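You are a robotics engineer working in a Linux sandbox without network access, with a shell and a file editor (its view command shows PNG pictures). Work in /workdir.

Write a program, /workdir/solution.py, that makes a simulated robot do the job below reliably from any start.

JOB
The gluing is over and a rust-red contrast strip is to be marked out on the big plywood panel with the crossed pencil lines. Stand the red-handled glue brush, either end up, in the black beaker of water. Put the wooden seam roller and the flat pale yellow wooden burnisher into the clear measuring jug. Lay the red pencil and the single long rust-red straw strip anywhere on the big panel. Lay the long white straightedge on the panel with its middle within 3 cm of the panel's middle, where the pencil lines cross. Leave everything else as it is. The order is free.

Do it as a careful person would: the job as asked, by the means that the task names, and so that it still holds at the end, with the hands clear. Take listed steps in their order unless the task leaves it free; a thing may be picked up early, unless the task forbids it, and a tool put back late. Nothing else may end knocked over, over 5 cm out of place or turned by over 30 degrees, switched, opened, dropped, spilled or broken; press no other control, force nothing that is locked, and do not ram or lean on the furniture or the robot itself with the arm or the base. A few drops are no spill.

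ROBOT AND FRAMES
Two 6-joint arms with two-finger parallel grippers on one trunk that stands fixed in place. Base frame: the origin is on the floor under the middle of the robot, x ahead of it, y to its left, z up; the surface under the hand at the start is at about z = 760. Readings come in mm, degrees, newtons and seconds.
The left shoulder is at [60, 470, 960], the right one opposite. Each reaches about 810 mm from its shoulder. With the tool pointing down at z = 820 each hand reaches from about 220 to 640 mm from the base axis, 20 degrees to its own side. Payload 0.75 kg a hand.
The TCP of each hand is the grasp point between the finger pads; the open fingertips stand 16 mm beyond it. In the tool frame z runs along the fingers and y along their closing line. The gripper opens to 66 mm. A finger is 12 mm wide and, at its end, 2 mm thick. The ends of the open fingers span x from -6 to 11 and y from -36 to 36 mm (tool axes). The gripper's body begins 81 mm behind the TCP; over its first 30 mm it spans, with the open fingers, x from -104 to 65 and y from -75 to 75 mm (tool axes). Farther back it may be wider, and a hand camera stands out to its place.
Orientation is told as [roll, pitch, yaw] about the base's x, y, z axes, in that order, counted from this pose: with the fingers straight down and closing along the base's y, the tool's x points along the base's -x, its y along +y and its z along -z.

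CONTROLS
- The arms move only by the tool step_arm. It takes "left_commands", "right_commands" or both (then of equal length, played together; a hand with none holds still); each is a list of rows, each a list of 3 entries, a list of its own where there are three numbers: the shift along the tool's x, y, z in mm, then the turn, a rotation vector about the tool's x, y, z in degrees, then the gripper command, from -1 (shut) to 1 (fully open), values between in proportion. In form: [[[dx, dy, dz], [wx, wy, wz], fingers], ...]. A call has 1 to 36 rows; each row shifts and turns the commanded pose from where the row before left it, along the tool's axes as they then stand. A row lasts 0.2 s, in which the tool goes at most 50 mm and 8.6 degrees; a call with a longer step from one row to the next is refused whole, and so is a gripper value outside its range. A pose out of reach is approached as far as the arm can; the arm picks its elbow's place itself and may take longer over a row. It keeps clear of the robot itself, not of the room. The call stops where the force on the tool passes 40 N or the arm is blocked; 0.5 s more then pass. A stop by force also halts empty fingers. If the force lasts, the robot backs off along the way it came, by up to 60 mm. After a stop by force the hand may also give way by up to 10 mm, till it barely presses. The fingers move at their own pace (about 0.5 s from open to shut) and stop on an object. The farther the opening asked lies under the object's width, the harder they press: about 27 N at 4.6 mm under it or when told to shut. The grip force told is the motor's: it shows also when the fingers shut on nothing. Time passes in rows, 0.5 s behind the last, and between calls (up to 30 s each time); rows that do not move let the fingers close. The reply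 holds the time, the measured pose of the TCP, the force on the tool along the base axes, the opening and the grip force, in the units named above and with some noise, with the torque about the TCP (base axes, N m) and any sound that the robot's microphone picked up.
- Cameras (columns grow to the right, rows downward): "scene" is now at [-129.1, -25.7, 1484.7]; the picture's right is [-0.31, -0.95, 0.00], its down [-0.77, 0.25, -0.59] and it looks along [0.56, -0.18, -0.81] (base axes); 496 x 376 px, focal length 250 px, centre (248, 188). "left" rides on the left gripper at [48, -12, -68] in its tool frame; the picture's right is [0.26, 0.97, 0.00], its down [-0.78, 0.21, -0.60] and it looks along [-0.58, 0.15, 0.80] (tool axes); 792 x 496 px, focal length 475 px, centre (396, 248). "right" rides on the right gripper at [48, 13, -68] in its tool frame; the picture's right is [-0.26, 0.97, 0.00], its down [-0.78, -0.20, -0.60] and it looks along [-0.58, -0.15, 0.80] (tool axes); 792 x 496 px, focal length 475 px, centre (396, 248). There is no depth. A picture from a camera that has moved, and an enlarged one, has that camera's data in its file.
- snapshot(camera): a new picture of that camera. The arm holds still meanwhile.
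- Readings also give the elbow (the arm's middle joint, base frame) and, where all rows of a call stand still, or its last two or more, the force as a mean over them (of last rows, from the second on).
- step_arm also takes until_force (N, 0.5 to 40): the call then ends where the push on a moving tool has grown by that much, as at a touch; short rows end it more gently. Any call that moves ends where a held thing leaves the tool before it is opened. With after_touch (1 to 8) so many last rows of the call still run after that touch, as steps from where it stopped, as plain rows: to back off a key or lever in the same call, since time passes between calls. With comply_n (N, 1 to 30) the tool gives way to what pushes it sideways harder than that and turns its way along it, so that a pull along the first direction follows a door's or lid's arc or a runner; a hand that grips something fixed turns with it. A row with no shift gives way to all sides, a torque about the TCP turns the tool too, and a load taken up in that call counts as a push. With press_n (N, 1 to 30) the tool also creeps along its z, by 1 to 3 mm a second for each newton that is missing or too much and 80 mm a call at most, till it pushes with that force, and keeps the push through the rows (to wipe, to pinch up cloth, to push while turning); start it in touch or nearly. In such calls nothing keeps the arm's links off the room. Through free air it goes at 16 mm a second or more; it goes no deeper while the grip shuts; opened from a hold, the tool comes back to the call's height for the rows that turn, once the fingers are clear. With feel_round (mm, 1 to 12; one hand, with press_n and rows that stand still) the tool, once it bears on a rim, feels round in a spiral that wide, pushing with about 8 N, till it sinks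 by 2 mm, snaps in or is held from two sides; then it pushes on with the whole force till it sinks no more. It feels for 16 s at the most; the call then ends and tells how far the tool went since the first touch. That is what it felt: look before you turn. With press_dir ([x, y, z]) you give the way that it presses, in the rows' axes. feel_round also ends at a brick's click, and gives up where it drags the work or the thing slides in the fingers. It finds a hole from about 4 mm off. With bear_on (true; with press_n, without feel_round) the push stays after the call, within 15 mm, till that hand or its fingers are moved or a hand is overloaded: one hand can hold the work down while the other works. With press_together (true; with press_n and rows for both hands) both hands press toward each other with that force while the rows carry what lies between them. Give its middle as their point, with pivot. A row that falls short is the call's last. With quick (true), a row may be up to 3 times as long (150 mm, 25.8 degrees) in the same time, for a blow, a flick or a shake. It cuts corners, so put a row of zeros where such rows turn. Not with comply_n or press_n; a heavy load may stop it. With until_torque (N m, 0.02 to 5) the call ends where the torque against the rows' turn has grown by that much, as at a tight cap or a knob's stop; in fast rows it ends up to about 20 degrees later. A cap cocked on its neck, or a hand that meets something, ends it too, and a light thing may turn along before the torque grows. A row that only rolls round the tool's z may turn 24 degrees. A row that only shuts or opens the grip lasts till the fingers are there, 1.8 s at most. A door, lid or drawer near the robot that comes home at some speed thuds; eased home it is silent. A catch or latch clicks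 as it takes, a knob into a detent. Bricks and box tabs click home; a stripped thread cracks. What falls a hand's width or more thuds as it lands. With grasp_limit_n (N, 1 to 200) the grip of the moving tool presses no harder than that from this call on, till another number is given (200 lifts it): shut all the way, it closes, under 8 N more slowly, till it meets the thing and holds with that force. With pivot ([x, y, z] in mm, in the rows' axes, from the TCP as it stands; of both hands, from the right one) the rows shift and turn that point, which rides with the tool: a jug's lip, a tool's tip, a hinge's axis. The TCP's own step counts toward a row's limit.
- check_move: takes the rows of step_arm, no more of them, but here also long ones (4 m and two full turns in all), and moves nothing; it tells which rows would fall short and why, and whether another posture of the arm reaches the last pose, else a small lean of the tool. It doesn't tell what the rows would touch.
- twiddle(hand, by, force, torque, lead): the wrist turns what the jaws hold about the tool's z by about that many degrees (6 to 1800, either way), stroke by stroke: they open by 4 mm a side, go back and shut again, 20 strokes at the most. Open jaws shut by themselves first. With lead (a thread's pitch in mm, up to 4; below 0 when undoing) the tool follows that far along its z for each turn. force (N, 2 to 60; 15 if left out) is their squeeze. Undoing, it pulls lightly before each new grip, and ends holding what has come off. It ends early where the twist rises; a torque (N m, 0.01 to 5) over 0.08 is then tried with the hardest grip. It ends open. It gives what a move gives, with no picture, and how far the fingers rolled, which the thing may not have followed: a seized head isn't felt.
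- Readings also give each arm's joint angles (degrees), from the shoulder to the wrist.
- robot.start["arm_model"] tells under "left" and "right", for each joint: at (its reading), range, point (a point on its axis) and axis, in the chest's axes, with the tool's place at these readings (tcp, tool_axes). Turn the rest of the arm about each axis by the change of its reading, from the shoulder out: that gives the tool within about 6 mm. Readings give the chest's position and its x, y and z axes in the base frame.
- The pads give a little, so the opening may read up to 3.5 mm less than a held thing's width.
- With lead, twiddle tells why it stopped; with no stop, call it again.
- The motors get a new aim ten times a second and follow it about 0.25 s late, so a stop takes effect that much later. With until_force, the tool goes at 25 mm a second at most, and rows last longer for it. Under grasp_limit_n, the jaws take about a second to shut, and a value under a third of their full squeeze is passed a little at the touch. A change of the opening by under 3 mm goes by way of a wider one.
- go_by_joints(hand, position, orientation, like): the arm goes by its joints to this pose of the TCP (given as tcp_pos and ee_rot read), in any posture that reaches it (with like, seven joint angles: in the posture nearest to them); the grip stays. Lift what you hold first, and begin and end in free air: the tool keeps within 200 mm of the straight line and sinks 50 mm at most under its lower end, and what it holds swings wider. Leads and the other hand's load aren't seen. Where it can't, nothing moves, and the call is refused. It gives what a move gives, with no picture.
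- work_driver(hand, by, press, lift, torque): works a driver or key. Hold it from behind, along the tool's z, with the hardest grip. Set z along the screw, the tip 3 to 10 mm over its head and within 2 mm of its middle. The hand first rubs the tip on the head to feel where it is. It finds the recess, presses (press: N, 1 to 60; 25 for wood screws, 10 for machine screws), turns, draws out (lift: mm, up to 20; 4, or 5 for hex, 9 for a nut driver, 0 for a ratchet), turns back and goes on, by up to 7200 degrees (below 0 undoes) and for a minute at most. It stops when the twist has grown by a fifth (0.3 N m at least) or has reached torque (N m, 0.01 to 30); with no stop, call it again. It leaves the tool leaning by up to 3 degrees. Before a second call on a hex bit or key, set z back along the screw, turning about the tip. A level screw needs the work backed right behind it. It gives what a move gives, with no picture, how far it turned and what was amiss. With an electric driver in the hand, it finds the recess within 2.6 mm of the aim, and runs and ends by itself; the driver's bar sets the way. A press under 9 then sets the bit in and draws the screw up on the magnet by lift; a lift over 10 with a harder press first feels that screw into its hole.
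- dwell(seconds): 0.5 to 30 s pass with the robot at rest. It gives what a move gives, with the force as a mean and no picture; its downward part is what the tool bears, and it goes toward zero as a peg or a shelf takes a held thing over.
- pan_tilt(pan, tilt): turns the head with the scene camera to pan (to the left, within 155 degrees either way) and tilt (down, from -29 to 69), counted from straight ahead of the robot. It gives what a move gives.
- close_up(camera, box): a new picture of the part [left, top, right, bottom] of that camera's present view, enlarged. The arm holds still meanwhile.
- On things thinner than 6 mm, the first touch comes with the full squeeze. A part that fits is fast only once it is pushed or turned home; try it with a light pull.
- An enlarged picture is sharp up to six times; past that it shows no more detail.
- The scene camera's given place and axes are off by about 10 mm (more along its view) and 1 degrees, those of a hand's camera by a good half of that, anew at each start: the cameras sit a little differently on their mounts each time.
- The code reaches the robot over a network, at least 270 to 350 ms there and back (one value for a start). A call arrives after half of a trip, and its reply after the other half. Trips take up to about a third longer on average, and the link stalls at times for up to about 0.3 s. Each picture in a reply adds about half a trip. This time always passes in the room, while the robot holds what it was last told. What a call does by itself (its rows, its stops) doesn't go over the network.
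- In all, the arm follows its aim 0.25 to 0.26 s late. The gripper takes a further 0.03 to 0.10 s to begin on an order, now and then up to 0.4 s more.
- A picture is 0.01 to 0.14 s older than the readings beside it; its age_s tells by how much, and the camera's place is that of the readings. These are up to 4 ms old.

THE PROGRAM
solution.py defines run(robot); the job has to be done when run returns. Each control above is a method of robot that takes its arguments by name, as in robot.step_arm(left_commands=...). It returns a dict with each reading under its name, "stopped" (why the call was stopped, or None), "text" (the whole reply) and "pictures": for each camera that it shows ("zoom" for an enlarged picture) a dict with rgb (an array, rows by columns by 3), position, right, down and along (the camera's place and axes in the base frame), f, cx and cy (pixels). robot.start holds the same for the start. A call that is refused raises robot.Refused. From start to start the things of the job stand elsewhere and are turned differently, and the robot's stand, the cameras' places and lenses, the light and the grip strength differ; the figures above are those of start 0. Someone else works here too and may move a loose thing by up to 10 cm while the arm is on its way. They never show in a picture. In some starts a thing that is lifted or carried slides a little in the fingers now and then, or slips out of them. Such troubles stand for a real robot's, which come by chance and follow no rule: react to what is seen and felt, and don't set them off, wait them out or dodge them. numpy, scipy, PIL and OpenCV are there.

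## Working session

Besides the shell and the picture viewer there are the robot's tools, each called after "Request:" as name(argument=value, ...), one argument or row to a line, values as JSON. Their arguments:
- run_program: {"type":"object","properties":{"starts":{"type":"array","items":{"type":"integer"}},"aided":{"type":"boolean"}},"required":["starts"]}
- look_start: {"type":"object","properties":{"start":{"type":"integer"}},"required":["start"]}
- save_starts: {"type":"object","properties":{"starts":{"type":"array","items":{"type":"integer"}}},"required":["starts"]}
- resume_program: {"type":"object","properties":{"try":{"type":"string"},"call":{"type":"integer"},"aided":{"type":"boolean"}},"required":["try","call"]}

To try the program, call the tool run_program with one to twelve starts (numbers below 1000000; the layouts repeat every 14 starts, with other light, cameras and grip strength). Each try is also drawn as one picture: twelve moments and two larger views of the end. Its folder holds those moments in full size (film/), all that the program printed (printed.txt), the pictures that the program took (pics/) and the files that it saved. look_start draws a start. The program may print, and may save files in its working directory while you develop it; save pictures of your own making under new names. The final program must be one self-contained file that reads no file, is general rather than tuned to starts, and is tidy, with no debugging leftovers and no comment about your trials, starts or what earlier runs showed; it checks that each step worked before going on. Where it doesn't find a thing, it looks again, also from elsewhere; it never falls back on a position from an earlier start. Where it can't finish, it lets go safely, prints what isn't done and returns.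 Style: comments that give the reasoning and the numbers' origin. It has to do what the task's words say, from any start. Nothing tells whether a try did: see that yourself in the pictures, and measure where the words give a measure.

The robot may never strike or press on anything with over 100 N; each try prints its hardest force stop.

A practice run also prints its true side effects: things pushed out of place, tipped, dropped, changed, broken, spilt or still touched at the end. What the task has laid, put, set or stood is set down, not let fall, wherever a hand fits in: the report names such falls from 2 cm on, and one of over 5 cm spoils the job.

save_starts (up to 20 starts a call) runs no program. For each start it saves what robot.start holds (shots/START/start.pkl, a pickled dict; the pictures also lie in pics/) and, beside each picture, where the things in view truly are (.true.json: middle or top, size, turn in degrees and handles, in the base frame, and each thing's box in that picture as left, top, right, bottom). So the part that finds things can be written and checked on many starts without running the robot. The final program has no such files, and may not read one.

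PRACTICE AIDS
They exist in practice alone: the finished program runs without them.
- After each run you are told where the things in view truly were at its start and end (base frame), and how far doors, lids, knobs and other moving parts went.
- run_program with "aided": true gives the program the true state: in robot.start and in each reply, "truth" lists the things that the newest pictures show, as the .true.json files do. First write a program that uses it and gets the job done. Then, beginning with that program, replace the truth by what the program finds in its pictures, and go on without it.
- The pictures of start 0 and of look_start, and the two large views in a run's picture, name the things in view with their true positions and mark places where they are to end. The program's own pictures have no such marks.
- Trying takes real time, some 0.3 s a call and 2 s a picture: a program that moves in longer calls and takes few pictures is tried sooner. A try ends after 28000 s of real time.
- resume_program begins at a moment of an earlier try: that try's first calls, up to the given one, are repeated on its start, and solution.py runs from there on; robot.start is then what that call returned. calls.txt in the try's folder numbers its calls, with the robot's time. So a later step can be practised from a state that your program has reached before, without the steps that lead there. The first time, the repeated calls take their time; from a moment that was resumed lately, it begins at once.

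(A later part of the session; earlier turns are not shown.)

View /workdir/view/a.png

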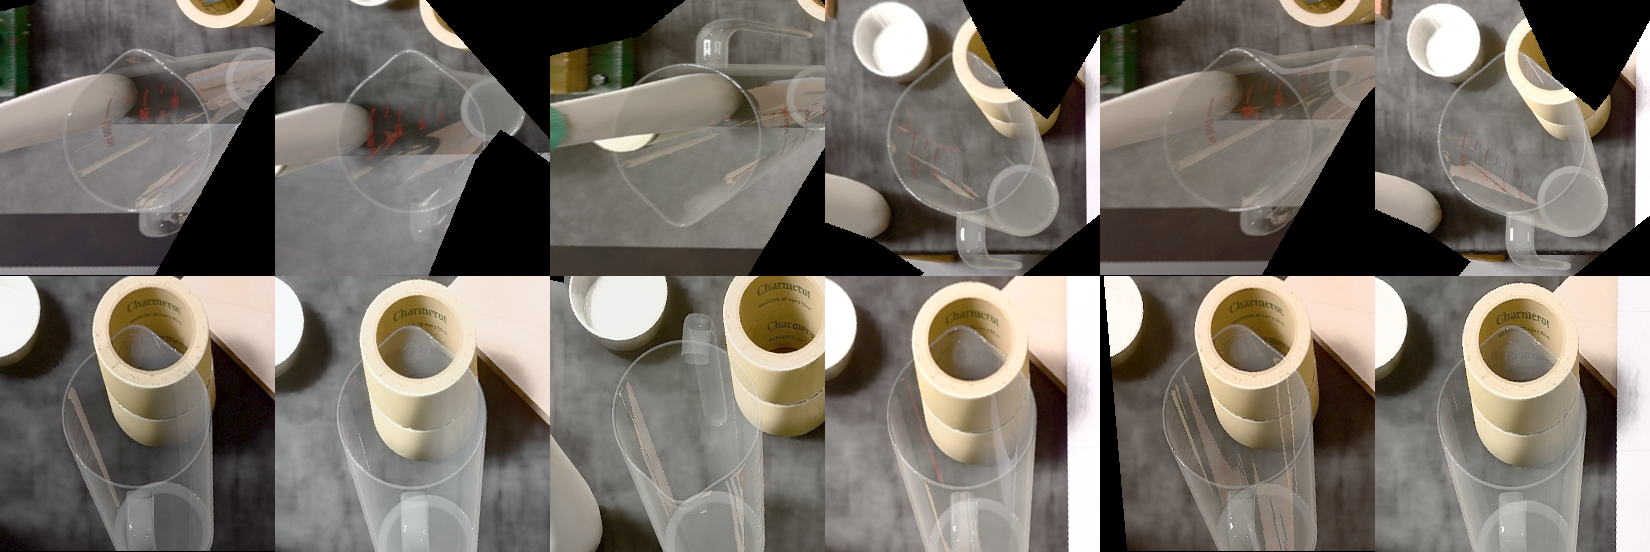

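```bash
cd /workdir; ls; wc -l src/*.py; cat src/a_base.py src/b_arm.py
```

```text
dev
pics
runs
shots
solution.py
src
start0
view
  217 src/a_base.py
  199 src/b_arm.py
  196 src/c_map.py
  235 src/d_things.py
  208 src/e_space.py
  129 src/f_plan.py
 1184 total
"""Clears the gluing tools away and sets the panel up for marking out.

The right arm does all the work. The scene camera gives a top-down map of the bench, scaled
and levelled on the panel. The hand camera, matched against that map, gives the arm's joint
errors, so that the fingers can be put where the map says. Each thing is then looked for
afresh, picked, carried, set down and checked, until a last look finds nothing left to do.

Units are mm and degrees. Places are in the map's frame, which is the base frame to within
the scene camera's error.
"""
import cv2
import numpy as np
from scipy import ndimage
from scipy.optimize import least_squares, minimize
from scipy.spatial.transform import Rotation

TABLE = 760.0                  # bench top, as given
PANEL = TABLE + 9.0            # top of the 9 mm plywood
PANEL_HALF = (200.0, 125.0)    # the panel measures 400 x 250
UP = np.array([0.0, 0.0, 1.0])


class Setback(Exception):
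    """A step did not work out; the thing is looked for and tried again."""


# ---------------------------------------------------------------- geometry

# Most of these take one value or a whole batch, so that plans can be tried by the hundred.

def rot(axis, deg):
    i = 'xyz'.index(axis)
    j, k = (i + 1) % 3, (i + 2) % 3
    R = np.zeros(np.shape(deg) + (3, 3))
    R[..., i, i] = 1
    R[..., j, j] = R[..., k, k] = np.cos(np.radians(deg))
    R[..., k, j] = np.sin(np.radians(deg))
    R[..., j, k] = -R[..., k, j]
    return R


def back(R):
    return np.swapaxes(R, -1, -2)


def turned(R, v):
    return (R @ np.asarray(v)[..., None])[..., 0]


def spread_out(p, R, points):
    """Points given in the frame (p, R), in the outer frame."""
    return p[..., None, :] + points @ back(R)


def xyz(x, y, z):
    return np.stack(np.broadcast_arrays(x, y, z), -1).astype(float)


def turn(vector):
    """Rotation matrix of a rotation vector in degrees."""
    return cv2.Rodrigues(np.radians(np.asarray(vector, float)))[0]


def turn_of(R):
    return np.degrees(Rotation.from_matrix(R).as_rotvec())


def unit(deg):
    return np.stack([np.cos(np.radians(deg)), np.sin(np.radians(deg))], -1)


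def bearing(v):
    return np.degrees(np.arctan2(v[..., 1], v[..., 0]))


def wrap(deg, period=360):
    return (deg + period / 2) % period - period / 2


def length(v):
    return np.linalg.norm(v, axis=-1)


def at_height(xy, z):
    xy = np.asarray(xy, float)
    return np.concatenate([xy, np.broadcast_to(z, xy.shape[:-1])[..., None]], -1)


TOOL_DOWN = np.diag([-1.0, 1.0, -1.0])     # tool axes at orientation [0, 0, 0]


def pointing(heading, lean=0.0, toward=0.0):
    """Fingers down, hand camera looking to `heading`, then the tips swung by `lean` to `toward`."""
    return rot('z', toward) @ rot('y', -lean) @ rot('z', heading - toward) @ TOOL_DOWN


# ---------------------------------------------------------------- cameras and maps

class View:
    """One picture with its pinhole camera."""

    def __init__(self, picture, place=None, axes=None):
        self.picture = picture
        self.rgb = picture['rgb']
        self.f = picture['f']
        self.centre = np.array([picture['cx'], picture['cy']]) - 0.5
        self.place = np.array(picture['position'], float) if place is None else place
        if axes is None:
            told = np.array([picture['right'], picture['down'], picture['along']]).T
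            axes = Rotation.from_matrix(told).as_matrix()
        self.axes = axes
        self.clear = None          # pixels that the robot's own fingers do not hide
        self.tints = None

    def pixel(self, points):
        d = (np.asarray(points, float) - self.place) @ self.axes
        return self.centre + self.f * d[..., :2] / np.maximum(d[..., 2:], 1e-3)

    def ray(self, pixels):
        u = (np.asarray(pixels, float) - self.centre) / self.f
        return np.concatenate([u, np.ones_like(u[..., :1])], -1) @ self.axes.T

    def margin(self, pixels):
        """How many pixels inside the picture; not above 0 where outside or hidden."""
        h, w = self.rgb.shape[:2]
        u, v = pixels[..., 0], pixels[..., 1]
        inside = np.minimum(np.minimum(u, w - 1 - u), np.minimum(v, h - 1 - v))
        if self.clear is not None:
            inside = inside * self.clear[v.clip(0, h - 1).astype(int), u.clip(0, w - 1).astype(int)]
        return inside


def along_ray(origin, direction, z):
    return origin + direction * ((z - origin[2]) / direction[..., 2])[..., None]


def sample(image, pixels):
    """Bilinear values at an array of pixels with at least two leading axes."""
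    flat = np.clip(pixels, -9, 9999).astype(np.float32).reshape(len(pixels), -1, 2)
    values = cv2.remap(image, flat, None, cv2.INTER_LINEAR, borderMode=cv2.BORDER_REPLICATE)
    return values.reshape(pixels.shape[:-1] + image.shape[2:])


def blur(image, sigma):
    return cv2.GaussianBlur(image.astype(np.float32), (0, 0), sigma)


def grow(mask, radius):
    size = 2 * int(round(radius)) + 1
    return cv2.dilate(mask.astype(np.uint8), cv2.getStructuringElement(cv2.MORPH_ELLIPSE, (size, size))) > 0


class Grid:
    """A top-down raster: columns run along x, rows along y."""

    def __init__(self, low, high, step):
        self.low, self.step = np.array(low, float), step
        nx, ny = np.ceil((np.array(high) - self.low) / step).astype(int)
        self.shape = (ny, nx)
        self.xy = np.stack(np.meshgrid(np.arange(nx), np.arange(ny)), -1) * step + self.low

    def cell(self, points):
        return (np.asarray(points)[..., :2] - self.low) / self.step

    def place(self, cells):
        return np.asarray(cells) * self.step + self.low

    def read(self, raster, points):
        c = np.rint(self.cell(points)).astype(int)
        return raster[c[..., 1].clip(0, self.shape[0] - 1), c[..., 0].clip(0, self.shape[1] - 1)]

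    def drape(self, views, z, images=None):
        """The views (or images made of them) projected on the plane z and blended; and where seen."""
        total, weight = 0.0, np.zeros(self.shape, np.float32)
        points = at_height(self.xy, z)
        for view, image in zip(views, images or [v.rgb for v in views]):
            pixels = view.pixel(points)
            w = np.clip(view.margin(pixels) - 1, 0, None).astype(np.float32) ** 2
            total = total + sample(image, pixels).reshape(self.shape + (-1,)) * w[..., None]
            weight += w
        return total / np.maximum(weight, 1e-6)[..., None], weight > 0


# What the right arm can work on, with room around it.
BENCH_LOW, BENCH_HIGH = (200, -780), (900, 280)
BENCH_EDGE = 265               # nearer than this the cameras see past the bench's front



def ramp(value, zero, one):
    return np.clip((value - zero) / (one - zero), 0, 1)


def climb(score, start, spread, rounds=10, count=200):
    """Cross-entropy search for the best parameters; `score` rates a whole batch of them at once."""
    random = np.random.default_rng(0)
    mean, root = np.array(start, float), np.diag(np.array(spread, float))
    for _ in range(rounds):
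        tries = mean + random.standard_normal((count, len(root))) @ root
        best = tries[np.argsort(-score(tries))[:count // 8]]
        mean, root = best.mean(0), (best - mean) / np.sqrt(len(best))
    return mean


def search(score, low, high, count=3000, restarts=4):
    """The best parameters within bounds: a scatter of tries, then a climb from the best few."""
    low, high = np.array(low, float), np.array(high, float)
    tries = np.random.default_rng(1).uniform(low, high, (count, len(low)))
    scores = np.concatenate([score(batch) for batch in np.array_split(tries, count // 250)])

    def bounded(x):
        inside = x.clip(low, high)
        return score(inside) - (np.abs(x - inside) / (high - low + 1e-9)).sum(1)

    tops = np.array([climb(bounded, x, 0.07 * (high - low), 12, 100).clip(low, high)
                     for x in tries[np.argsort(-scores)[:restarts]]])
    return tops[np.argmax(score(tops))]

# ---------------------------------------------------------------- the right arm

# Links, from robot.start["arm_model"]: upper arm 300 long with a 60 offset, forearm 300, hand 200.
SHOULDER = np.array([60.0, -470.0, 960.0])
UPPER_ARM = np.array([60.0, 0.0, 300.0])
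FOREARM, HAND = 300.0, 200.0
WRIST_TO_TOOL = np.array([[0.0, 0, 1], [0, 1, 0], [-1, 0, 0]])
# The joints' ranges less a margin; the elbow and the wrist are also kept from straightening,
# where the joints would have to race to follow a Cartesian row.
LOWEST = np.array([-60, -60, 27, -150, 14, -166.0])
HIGHEST = np.array([120, 64, 165, 150, 120, 166.0])
# Friction makes each joint rest behind its command by about LAG, and its weight makes it sag.
LAG = np.array([0.15, 0.95, 0.55, 0.2, 0.3, 0.25])
SAG = np.array([0.0, 0.5, 0.2, 0.0, 0.0, 0.0])
FULL_OPENING = 66.0
TIP = 16.0                     # the fingertips stand this far beyond the TCP
PARKED = (np.array([300.0, -530, 1080]), pointing(0))     # clear of the scene camera's view


def forward(q):
    """TCP, tool axes, elbow and wrist for six joint angles."""
    q = np.moveaxis(q, -1, 0)
    upper = rot('z', q[0]) @ rot('y', q[1])
    elbow = SHOULDER + upper @ UPPER_ARM
    fore = upper @ rot('y', q[2] - 90)
    wrist = elbow + FOREARM * fore[..., 0]
    hand = fore @ rot('x', q[3]) @ rot('y', q[4]) @ rot('x', q[5])
    return wrist + HAND * hand[..., 0], hand @ WRIST_TO_TOOL, elbow, wrist


def inverse(p, R):
    """Joint angles with the elbow up and the wrist bent down."""
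    w = p - HAND * R[..., 2] - SHOULDER
    upper = length(UPPER_ARM)
    d = np.clip(length(w), 50, upper + FOREARM - 0.01)
    offset = np.degrees(np.arctan2(UPPER_ARM[0], UPPER_ARM[2]))
    at_shoulder = np.degrees(np.arccos((upper ** 2 + d * d - FOREARM ** 2) / (2 * upper * d)))
    at_elbow = np.degrees(np.arccos((upper ** 2 + FOREARM ** 2 - d * d) / (2 * upper * FOREARM)))
    q = [bearing(w), np.degrees(np.arccos(w[..., 2] / length(w))) - at_shoulder - offset, 180 - at_elbow + offset]
    M = back(rot('z', q[0]) @ rot('y', q[1] + q[2] - 90)) @ R @ WRIST_TO_TOOL.T
    wrist = [np.arctan2(M[..., 1, 0], -M[..., 2, 0]), np.arccos(M[..., 0, 0].clip(-1, 1)),
             np.arctan2(M[..., 0, 1], M[..., 0, 2])]
    q[2] = q[2] - 0.2 * np.maximum(length(w) - d, 0)      # the farther out of reach, the farther past its limit
    return np.stack(q + list(np.degrees(wrist)), -1)


def leeway(q):
    """Degrees to the nearest joint limit; below 0 if one is passed."""
    return np.minimum(q - LOWEST, HIGHEST - q).min(-1)


def told_pose(reply, hand):
    R = Rotation.from_euler('xyz', reply[hand + '_ee_rot'], degrees=True).as_matrix() @ TOOL_DOWN
    return np.array(reply[hand + '_tcp_pos'], float), R


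def rows_between(start, end, fingers, mm=45.0, deg=8.0):
    """step_arm rows along the straight line from one pose to another."""
    (p, R), (p_end, R_end) = start, end
    w = turn_of(R.T @ R_end)
    n = int(max(1, np.ceil(length(p_end - p) / mm), np.ceil(length(w) / deg)))
    return [[((R @ turn(w * i / n)).T @ (p_end - p) / n).tolist(), (w / n).tolist(), fingers]
            for i in range(n)]


class Arm:
    """The right arm: where it truly is, and moves that make up for its friction."""

    # The error model: six joint offsets, shift and turn of the hand camera on its mount, shift
    # and turn of the arm's base in the map. These are the sizes expected of them.
    SPREAD = np.r_[[3.0] * 6, [6.0] * 3, [0.7] * 3, [15.0] * 3, [0.4, 0.4, 1.0]]

    def __init__(self, robot):
        self.robot = robot
        self.errors = np.zeros(18)
        self.fingers = 1.0
        self.note(robot.start)
        p, R = told_pose(robot.start, 'right')
        camera = View(robot.start['pictures']['right'])
        self.mount = (R.T @ (camera.place - p), R.T @ camera.axes)
        self.resume()

    def note(self, reply):
        self.q = inverse(*told_pose(reply, 'right'))
        self.opening = reply['right_opening']
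        self.force = np.array(reply['right_ft_force'])

    def resume(self):
        """At the start and after a stop the command stands where the arm is."""
        self.command = self.q.copy()
        self.sense = np.zeros(6)       # which way each joint last moved
        self.trim = np.zeros(6)        # what LAG and SAG miss in the present posture

    def true_pose(self, q, errors=None):
        e = self.errors if errors is None else errors
        p, R = forward(q + e[:6])[:2]
        base = turn(e[15:])
        return SHOULDER + e[12:15] + (p - SHOULDER) @ base.T, base @ R

    def joints(self, p, R):
        """The readings at which the tool truly has this pose."""
        base = turn(self.errors[15:])
        return inverse(SHOULDER + (p - SHOULDER - self.errors[12:15]) @ base, base.T @ R) - self.errors[:6]

    @property
    def pose(self):
        return self.true_pose(self.q)

    def camera_pose(self, q, errors=None):
        e = self.errors if errors is None else errors
        p, R = self.true_pose(q, e)
        return p + R @ (self.mount[0] + e[6:9]), R @ turn(e[9:12]) @ self.mount[1]

    def view(self, shot):
        """A shot of the hand camera, placed by the error model, with the fingers masked out."""
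        picture, q, opening = shot
        view = View(picture, *self.camera_pose(q))
        p, R = self.true_pose(q)
        clear = np.ones(view.rgb.shape[:2], np.uint8)
        slack = 2 if self.errors.any() else 9       # the mount's error, until it is known
        for side in (-1, 1):
            corners = [(2.5 + x * (half + slack), side * (opening / 2 + y), z)
                       for z, half, thick in ((TIP + slack, 6, 3), (-40, 24, 34))
                       for x in (-1, 1) for y in (-slack, thick + slack)]
            outline = cv2.convexHull(view.pixel(p + np.array(corners) @ R.T).clip(-9999, 9999).astype(np.int32))
            cv2.fillConvexPoly(clear, outline, 0)
        view.clear = clear
        return view

    def shoot(self):
        """A hand picture, with the joint angles that go with the camera place told in it."""
        picture = self.robot.snapshot(camera='right')['pictures']['right']
        told = View(picture)
        R = told.axes @ self.mount[1].T
        return picture, inverse(told.place - R @ self.mount[0], R), self.opening

    def play(self, rows, **options):
        for first in range(0, len(rows), 36):
            reply = self.robot.step_arm(right_commands=rows[first:first + 36], **options)
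            self.note(reply)
            if reply['stopped']:
                self.resume()
                raise Setback('the arm was stopped: %s' % reply['stopped'])

    def follow(self, path, rest=1):
        """Through these joint angles, one a row, each command led by the joint's lag."""
        rows, last = [], self.q
        for q in path:
            # A joint takes up its lag the other way over 0.3 degrees, so that noise does not.
            self.sense = np.clip(self.sense + (q - last) / 0.3, -1, 1)
            command = q + LAG * self.sense - SAG + self.trim
            rows += rows_between(forward(self.command)[:2], forward(command)[:2], self.fingers)
            self.command, last = command, q
        self.play(rows + [[[0, 0, 0], [0, 0, 0], self.fingers]] * rest)

    def swing_path(self, start, end, mm=32.0):
        """Joint-linear steps short enough for one row each."""
        (p, R), (p_end, R_end) = forward(start)[:2], forward(end)[:2]
        n = int(max(1, np.ceil(np.abs(end - start).max() / 6.5), np.ceil(length(p_end - p) / mm),
                    np.ceil(length(turn_of(R.T @ R_end)) / 7)))
        return [start + (end - start) * i / n for i in range(1, n + 1)]

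    def line_path(self, start, end, mm):
        (p, R), (p_end, R_end) = start, end
        w = turn_of(R.T @ R_end)
        n = int(max(1, np.ceil(length(p_end - p) / mm), np.ceil(length(w) / 4)))
        return [self.joints(p + (p_end - p) * i / n, R @ turn(w * i / n)) for i in range(1, n + 1)]

    def swing(self, *stations):
        """Briskly through free air, by way of these joint angles."""
        self.trim = np.zeros(6)
        stations = (self.q,) + stations
        self.follow([q for a, b in zip(stations, stations[1:]) for q in self.swing_path(a, b)], rest=2)

    def slide(self, p, R, mm=12.0, free=True):
        """Slowly along a straight line; returns by how much the TCP misses its aim.

        Where nothing is touched (`free`), the miss is friction, and the next move makes up for it.
        """
        path = self.line_path(self.pose, (p, R), mm)
        self.follow(path, rest=2)
        if free:
            self.trim = (self.trim + path[-1] - self.q).clip(-1.2, 1.2)
        return self.pose[0] - p

    def grip(self, opening, **options):
        self.fingers = float(np.clip(2 * opening / FULL_OPENING - 1, -1, 1))
        self.play([[[0, 0, 0], [0, 0, 0], self.fingers]] * 2, **options)


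def withdraw_left_hand(robot):
    """The left hand has no part in the job; if it hangs over the work it goes back to its side."""
    p, R = told_pose(robot.start, 'left')
    if p[1] < 350:
        # Near its own base and high, where nothing on the bench reaches.
        rows = rows_between((p, R), (np.array([200.0, 300, 1130]), R), 1.0, mm=25)
        robot.step_arm(left_commands=rows)
```

```bash
cd /workdir; cat src/c_map.py; cat dev/rec.py dev/cache.py solution.py
```

```text
# ---------------------------------------------------------------- the map and the arm's errors

class Scene:
    """The head camera, with its pose corrected on the panel."""

    def __init__(self, robot):
        self.robot = robot
        self.rise, self.tilt = 0.0, np.eye(3)
        # The head stays like this throughout, so that one correction holds for all pictures.
        robot.pan_tilt(pan=-12, tilt=48)
        self.whole = robot.snapshot(camera='scene')['pictures']['scene']

    def view(self, picture):
        told = View(picture)
        return View(picture, told.place + self.rise * UP, self.tilt @ told.axes)

    def look(self, point, half_width=200):
        whole = self.view(self.whole)
        h, w = whole.rgb.shape[:2]
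        half = whole.f * half_width / ((point - whole.place) @ whole.axes[:, 2]) * np.array([1, h / w])
        middle = np.clip(whole.pixel(point), half, np.array([w, h]) - half - 1)
        box = [int(round(v)) for v in np.r_[middle - half, middle + half]]
        return self.view(self.robot.close_up(camera='scene', box=box)['pictures']['zoom'])

    def survey(self):
        """Six overlapping close-ups of the bench, about 1 mm to the pixel."""
        return [self.look(np.array([x, y, TABLE]))
                for x, ys in ((400, (-550, -240, 70)), (690, (-590, -270, 50))) for y in ys]

    def level(self, views):
        """Finds the panel. Its known size and right angles tell this camera's height and tilt."""
        grid = Grid(BENCH_LOW, BENCH_HIGH, 4)
        rgb, seen = grid.drape(views, PANEL)
        r, g, b = rgb.transpose(2, 0, 1)
        vote = -1.0 * (seen & (rgb.mean(2) < 110))
        vote[(r > 150) & (b > 0.62 * r) & (b < 0.93 * r) & (g - b < 0.62 * (r - b))] = 1
        best = (-np.inf,)
        for angle in range(0, 180, 2):
            shape = np.zeros((131, 131), np.float32)
            for rim, value in ((12, -0.7), (0, 1)):
                size = tuple((np.array(PANEL_HALF) + rim) * 2 / grid.step)
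                corners = np.rint(16 * cv2.boxPoints(((65, 65), size, angle))).astype(np.int32)
                cv2.fillConvexPoly(shape, corners, value, shift=4)
            score = cv2.filter2D(vote.astype(np.float32), -1, shape, borderType=cv2.BORDER_CONSTANT)
            best = max(best, (score.max(), cv2.minMaxLoc(score)[3], angle))
        x = np.r_[grid.place(best[1]), best[2], 0, 0, 0]       # middle, angle, rise, two tilts
        origin = View(self.whole).place
        for reach in (30, 18, 10, 8):
            rays, sides = panel_edges([self.view(v.picture) for v in views], x[:2], x[2], reach)
            if np.bincount(sides, minlength=4).min() < (3 if reach < 15 else 0) or len(sides) < 40:
                raise Setback('the panel is not to be seen')
            rays = rays @ self.tilt
            spread = np.array([20, 2, 2] if reach < 15 else [3, 0.2, 0.2])

            def misfit(x):
                edge = along_ray(origin + x[3] * UP, rays @ turn([x[4], x[5], 0]).T, PANEL)[:, :2]
                out = ((edge - x[:2]) * unit(x[2] + 90 * sides)).sum(1) - np.take(PANEL_HALF, sides % 2)
                return np.r_[out, x[3:] / spread]

            x = least_squares(misfit, x, loss='soft_l1', f_scale=0.5).x
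            self.rise, self.tilt = x[3], turn([x[4], x[5], 0])
        return Panel(x[:2], x[2])


class Panel:
    def __init__(self, middle, angle):
        self.middle, self.angle = middle, angle

    def inset(self, points):
        """How far points lie inside the panel's edge; below 0 outside."""
        own = (np.asarray(points)[..., :2] - self.middle) @ np.array([unit(self.angle), unit(self.angle + 90)]).T
        return (np.array(PANEL_HALF) - np.abs(own)).min(-1)

    def floor(self, points):
        return np.where(self.inset(points) > 0, PANEL, TABLE)


def panel_edges(views, middle, angle, reach):
    """Rays through the panel's top edge, where bare wood gives way to the dark bench, and their sides."""
    rays, sides = [], []
    across = np.arange(-reach, reach, 0.25)
    for side in range(4):
        out, along = unit(angle + 90 * side), unit(angle + 90 * side + 90)
        stations = np.arange(12 - PANEL_HALF[1 - side % 2], PANEL_HALF[1 - side % 2] - 11, 6)
        points = at_height(middle + out * (PANEL_HALF[side % 2] + across[:, None])
                           + along * stations[:, None, None], PANEL)
        for view in views:
            pixels = view.pixel(points)
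            colours = sample(view.rgb.astype(np.float32), pixels)
            for i in np.nonzero((view.margin(pixels) > 2).all(1))[0]:
                level = colours[i].mean(1)
                wood = np.median(level[:12])
                r, _, b = colours[i, :12].mean(0)
                if wood < 120 or level[:12].std() > 6 or level[-8:].mean() > 0.45 * wood or not 0.6 < b / r < 0.93:
                    continue
                # The first fall in brightness is the top edge; the plywood's side may follow it.
                near = np.abs(np.arange(len(level)) - np.argmax(level < 0.86 * wood)) <= 6
                weight = np.clip(-np.gradient(level), 0, None) ** 2 * near
                rays.append(weight @ points[i] / weight.sum() - view.place)
                sides.append(side)
    return np.array(rays), np.array(sides, int)


def bench_grain(grid, views):
    """The dark bench top's mottling at unit contrast, and where it is to be seen."""
    rgb, seen = grid.drape(views, TABLE, [blur(v.rgb, 1.1) for v in views])
    bare = seen & ~grow((np.ptp(rgb, axis=2) > 22) | (rgb.mean(2) > 115), 5 / grid.step)
    # Seen at less than 30 degrees the mottling is too smeared to match.
    bare &= length(grid.xy - views[0].place[:2]) < 1.8 * (views[0].place[2] - TABLE)

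    def mean(image, mm):
        return blur(image * bare, mm / grid.step) / (blur(bare, mm / grid.step) + 1e-4)

    level = np.log(rgb.mean(2) + 4)
    detail = mean(level, 1.5) - mean(level, 12)
    return (detail / np.sqrt(mean(detail ** 2, 18) + 1e-5) * bare).astype(np.float32), bare


class Calibration:
    """Fits the arm's error model so that the hand camera sees the bench as the map has it."""

    # TCP, then the arguments of pointing(). These poses bend every joint both ways and show
    # the bench from all sides; the fingertips stay over 220 mm above it.
    POSES = [((330, -520, 1050), 0, 0, 0), ((520, -350, 1010), -80, 25, 60), ((470, -200, 1020), -25, 25, -10),
             ((410, -130, 1030), 25, 0, 0), ((340, -30, 1040), 55, 10, 100), ((450, -40, 1010), 140, 25, 60),
             ((300, -230, 1060), 95, 0, 0), ((520, -430, 1010), 150, 10, 0), ((400, -580, 1010), 75, 20, -60),
             ((300, -330, 1010), -15, 20, 130), ((330, -420, 1000), -60, 0, 0)]

    def __init__(self, arm, views):
        self.arm = arm
        self.grid = Grid(np.array(BENCH_LOW) - 100, np.array(BENCH_HIGH) + 100, 2)
        self.grain, self.bare = bench_grain(self.grid, views)
        self.shots, self.pairs = [], []

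    def match(self, shot, half, reach):
        """Pixels of a shot, and the places on the map where their patches of bench lie."""
        view = self.arm.view(shot)
        grain, bare = bench_grain(self.grid, [view])
        seen, found = [], []
        edge = half + reach
        for y in range(edge, self.grid.shape[0] - edge, 12):
            for x in range(edge, self.grid.shape[1] - edge, 12):
                patch = np.s_[y - half:y + half + 1, x - half:x + half + 1]
                if not bare[y, x] or bare[patch].mean() < 0.6 or self.bare[patch].mean() < 0.4:
                    continue
                score = cv2.matchTemplate(self.grain[y - edge:y + edge + 1, x - edge:x + edge + 1],
                                          grain[patch], cv2.TM_CCORR_NORMED)
                _, peak, _, (i, j) = cv2.minMaxLoc(score)
                if peak < 0.35 or not (0 < i < 2 * reach and 0 < j < 2 * reach):
                    continue
                fine = [(a - c) / (2 * (a - 2 * b + c) - 1e-9) for a, b, c in (score[j, i - 1:i + 2], score[j - 1:j + 2, i])]
                middle = np.argwhere(bare[patch]).mean(0)[::-1] + [x - half, y - half]
                seen.append(middle)
                found.append(middle + [i - reach, j - reach] + fine)
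        if len(seen) < 10:
            return None
        seen, found = self.grid.place(seen), self.grid.place(found)
        # True matches all agree on one mapping of the plane.
        agree = cv2.findHomography(seen, found, cv2.RANSAC, 3.0 if reach > 10 else 1.5)[1]
        if agree is None or agree.sum() < 10:
            return None
        agree = agree[:, 0] > 0
        return shot[1], view.ray(view.pixel(at_height(seen[agree], TABLE))) @ view.axes, found[agree]

    def misses(self, errors, pair):
        q, rays, found = pair
        place, axes = self.arm.camera_pose(q, errors)
        return along_ray(place, rays @ axes.T, TABLE)[:, :2] - found

    def fit(self, scale):
        """Returns how many shots the model explains to 1.5 mm."""
        def misfit(errors):
            # The patches of one shot overlap and share its errors, so a shot counts as about 20 of them.
            each = [self.misses(errors, pair).ravel() * min(1, np.sqrt(20 / len(pair[2]))) for pair in self.pairs]
            return np.concatenate(each + [0.5 * errors / Arm.SPREAD])

        self.arm.errors = least_squares(misfit, self.arm.errors, loss='cauchy', f_scale=scale).x
        return sum(np.median(length(self.misses(self.arm.errors, pair))) < 1.5 for pair in self.pairs)

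    def solve(self):
        # The first search covers the 6 degrees that the hand may be off; later ones only refine.
        for half, reach, scale in ((22, 26, 5.0), (20, 12, 2.0), (16, 4, 0.7)):
            self.pairs = [pair for pair in (self.match(shot, half, reach) for shot in self.shots) if pair]
            good = self.fit(scale) if self.pairs else 0
        return good

    def run(self):
        for shift in ((0, 0, 0), (-30, 25, 30)):       # a second round, from elsewhere, if need be
            for p, *orientation in self.POSES:
                self.arm.swing(self.arm.joints(np.add(p, shift), pointing(*orientation)))
                self.shots.append(self.arm.shoot())
            if self.solve() >= 6:
                return
        raise Setback('the hand camera could not be matched to the bench')

import pickle,cv2,numpy as np,glob,os
def pack(r):
    r=dict(r)
    if r.get('pictures'): r['pictures']={k:dict(p,rgb=cv2.imencode('.png',p['rgb'])[1]) for k,p in r['pictures'].items()}
    return r
def unpack(r):
    r=dict(r)
    if r.get('pictures'): r['pictures']={k:dict(p,rgb=cv2.imdecode(p['rgb'],1)) for k,p in r['pictures'].items()}
    return r
class Rec:
    def __init__(s,robot):
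        s.r=robot; s.start=robot.start; s.Refused=robot.Refused; s.f=open('rec.pkl','wb'); s.n=0; pickle.dump(('start',{},pack(robot.start)),s.f)
    def __getattr__(s,name):
        def call(**k):
            r=getattr(s.r,name)(**k); s.n+=1; s.last=r; pickle.dump((name,k,pack(r)),s.f); s.f.flush(); return r
        return call
def load(d):
    out=[]; f=open(d+'/rec.pkl','rb')
    while True:
        try: out.append(pickle.load(f))
        except EOFError: return out
class End(BaseException): pass
class Replay:
    class Refused(Exception): pass
    def __init__(s,d): s.log=load(d); s.start=unpack(s.log[0][2]); s.n=0
    def __getattr__(s,name):
        def call(**k):
            s.n+=1
            if s.n>=len(s.log): raise End('end of record')
            if s.log[s.n][0]!=name: raise End(f'diverged at {s.n}: {name} vs {s.log[s.n][0]}')
            s.last=unpack(s.log[s.n][2]); return s.last
        return call
def source(): return ''.join(open(f).read() for f in sorted(glob.glob('/workdir/src/*.py')))
def lib():
    import types; m=types.ModuleType('sol'); open('/tmp/sol_%d.py'%os.getpid(),'w').write(source()); exec(compile(source(),'/tmp/sol_%d.py'%os.getpid(),'exec'),m.__dict__); return m
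import sys,pickle,glob,os; sys.path.insert(0,'/workdir/dev')
import rec,numpy as np,cv2,json
S=rec.lib()
def build(d):
    robot=rec.Replay(d)
    arm=S.Arm(robot); S.withdraw_left_hand(robot); arm.swing(*S.PARKED)
    sc=S.Scene(robot); v=sc.survey(); panel=sc.level(v); v=[sc.view(k.picture) for k in v]
    cal=S.Calibration(arm,v); cal.run()
    n=int(d.split('start')[-1])
    enc=lambda p:dict(p,rgb=cv2.imencode('.png',p['rgb'])[1])
    pickle.dump(dict(dir=d,rise=sc.rise,tilt=sc.tilt,whole=enc(sc.whole),zooms=[enc(k.picture) for k in v],panel=(panel.middle,panel.angle),errors=arm.errors,shots=[(enc(s[0]),)+s[1:] for s in cal.shots]),open(f'/workdir/dev/c{n}.pkl','wb'))
class C: pass
def get(n):
    D=pickle.load(open(f'/workdir/dev/c{n}.pkl','rb')); dec=lambda p:dict(p,rgb=cv2.imdecode(p['rgb'],1))
    c=C(); robot=C(); robot.start=rec.unpack(pickle.load(open(D['dir']+'/rec.pkl','rb'))[2]); c.robot=robot
    c.arm=S.Arm(robot); c.arm.errors=D['errors']
    c.scene=S.Scene.__new__(S.Scene); c.scene.rise=D['rise']; c.scene.tilt=D['tilt']; c.scene.whole=dec(D['whole'])
    c.views=[c.scene.view(dec(p)) for p in D['zooms']]; c.panel=S.Panel(*D['panel'])
    c.shots=[(dec(s[0]),)+s[1:] for s in D['shots']]; c.hand=[c.arm.view(s) for s in c.shots]
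    T={}
    for cam in ['scene','left','right']:
        for t in json.load(open(f'/workdir/shots/{n%14}/pics/000_{cam}.true.json'))['things']: T[t['name']]=t
    c.truth=T
    return c
def have(): return sorted(int(os.path.basename(f)[1:-4]) for f in glob.glob('/workdir/dev/c[0-9]*.pkl'))
if __name__=='__main__':
    for d in sys.argv[1:]: build(os.path.abspath(d))
import sys; sys.path.insert(0,'/workdir/dev')
import rec,numpy as np
S=rec.lib()
def run(robot):
    robot=rec.Rec(robot)
    arm=S.Arm(robot); S.withdraw_left_hand(robot); arm.swing(*S.PARKED)
    sc=S.Scene(robot); v=sc.survey(); panel=sc.level(v); v=[sc.view(k.picture) for k in v]
    cal=S.Calibration(arm,v); cal.run()
    print(len(cal.shots),[round(float(np.median(S.length(cal.misses(arm.errors,p)))),1) for p in cal.pairs])
```

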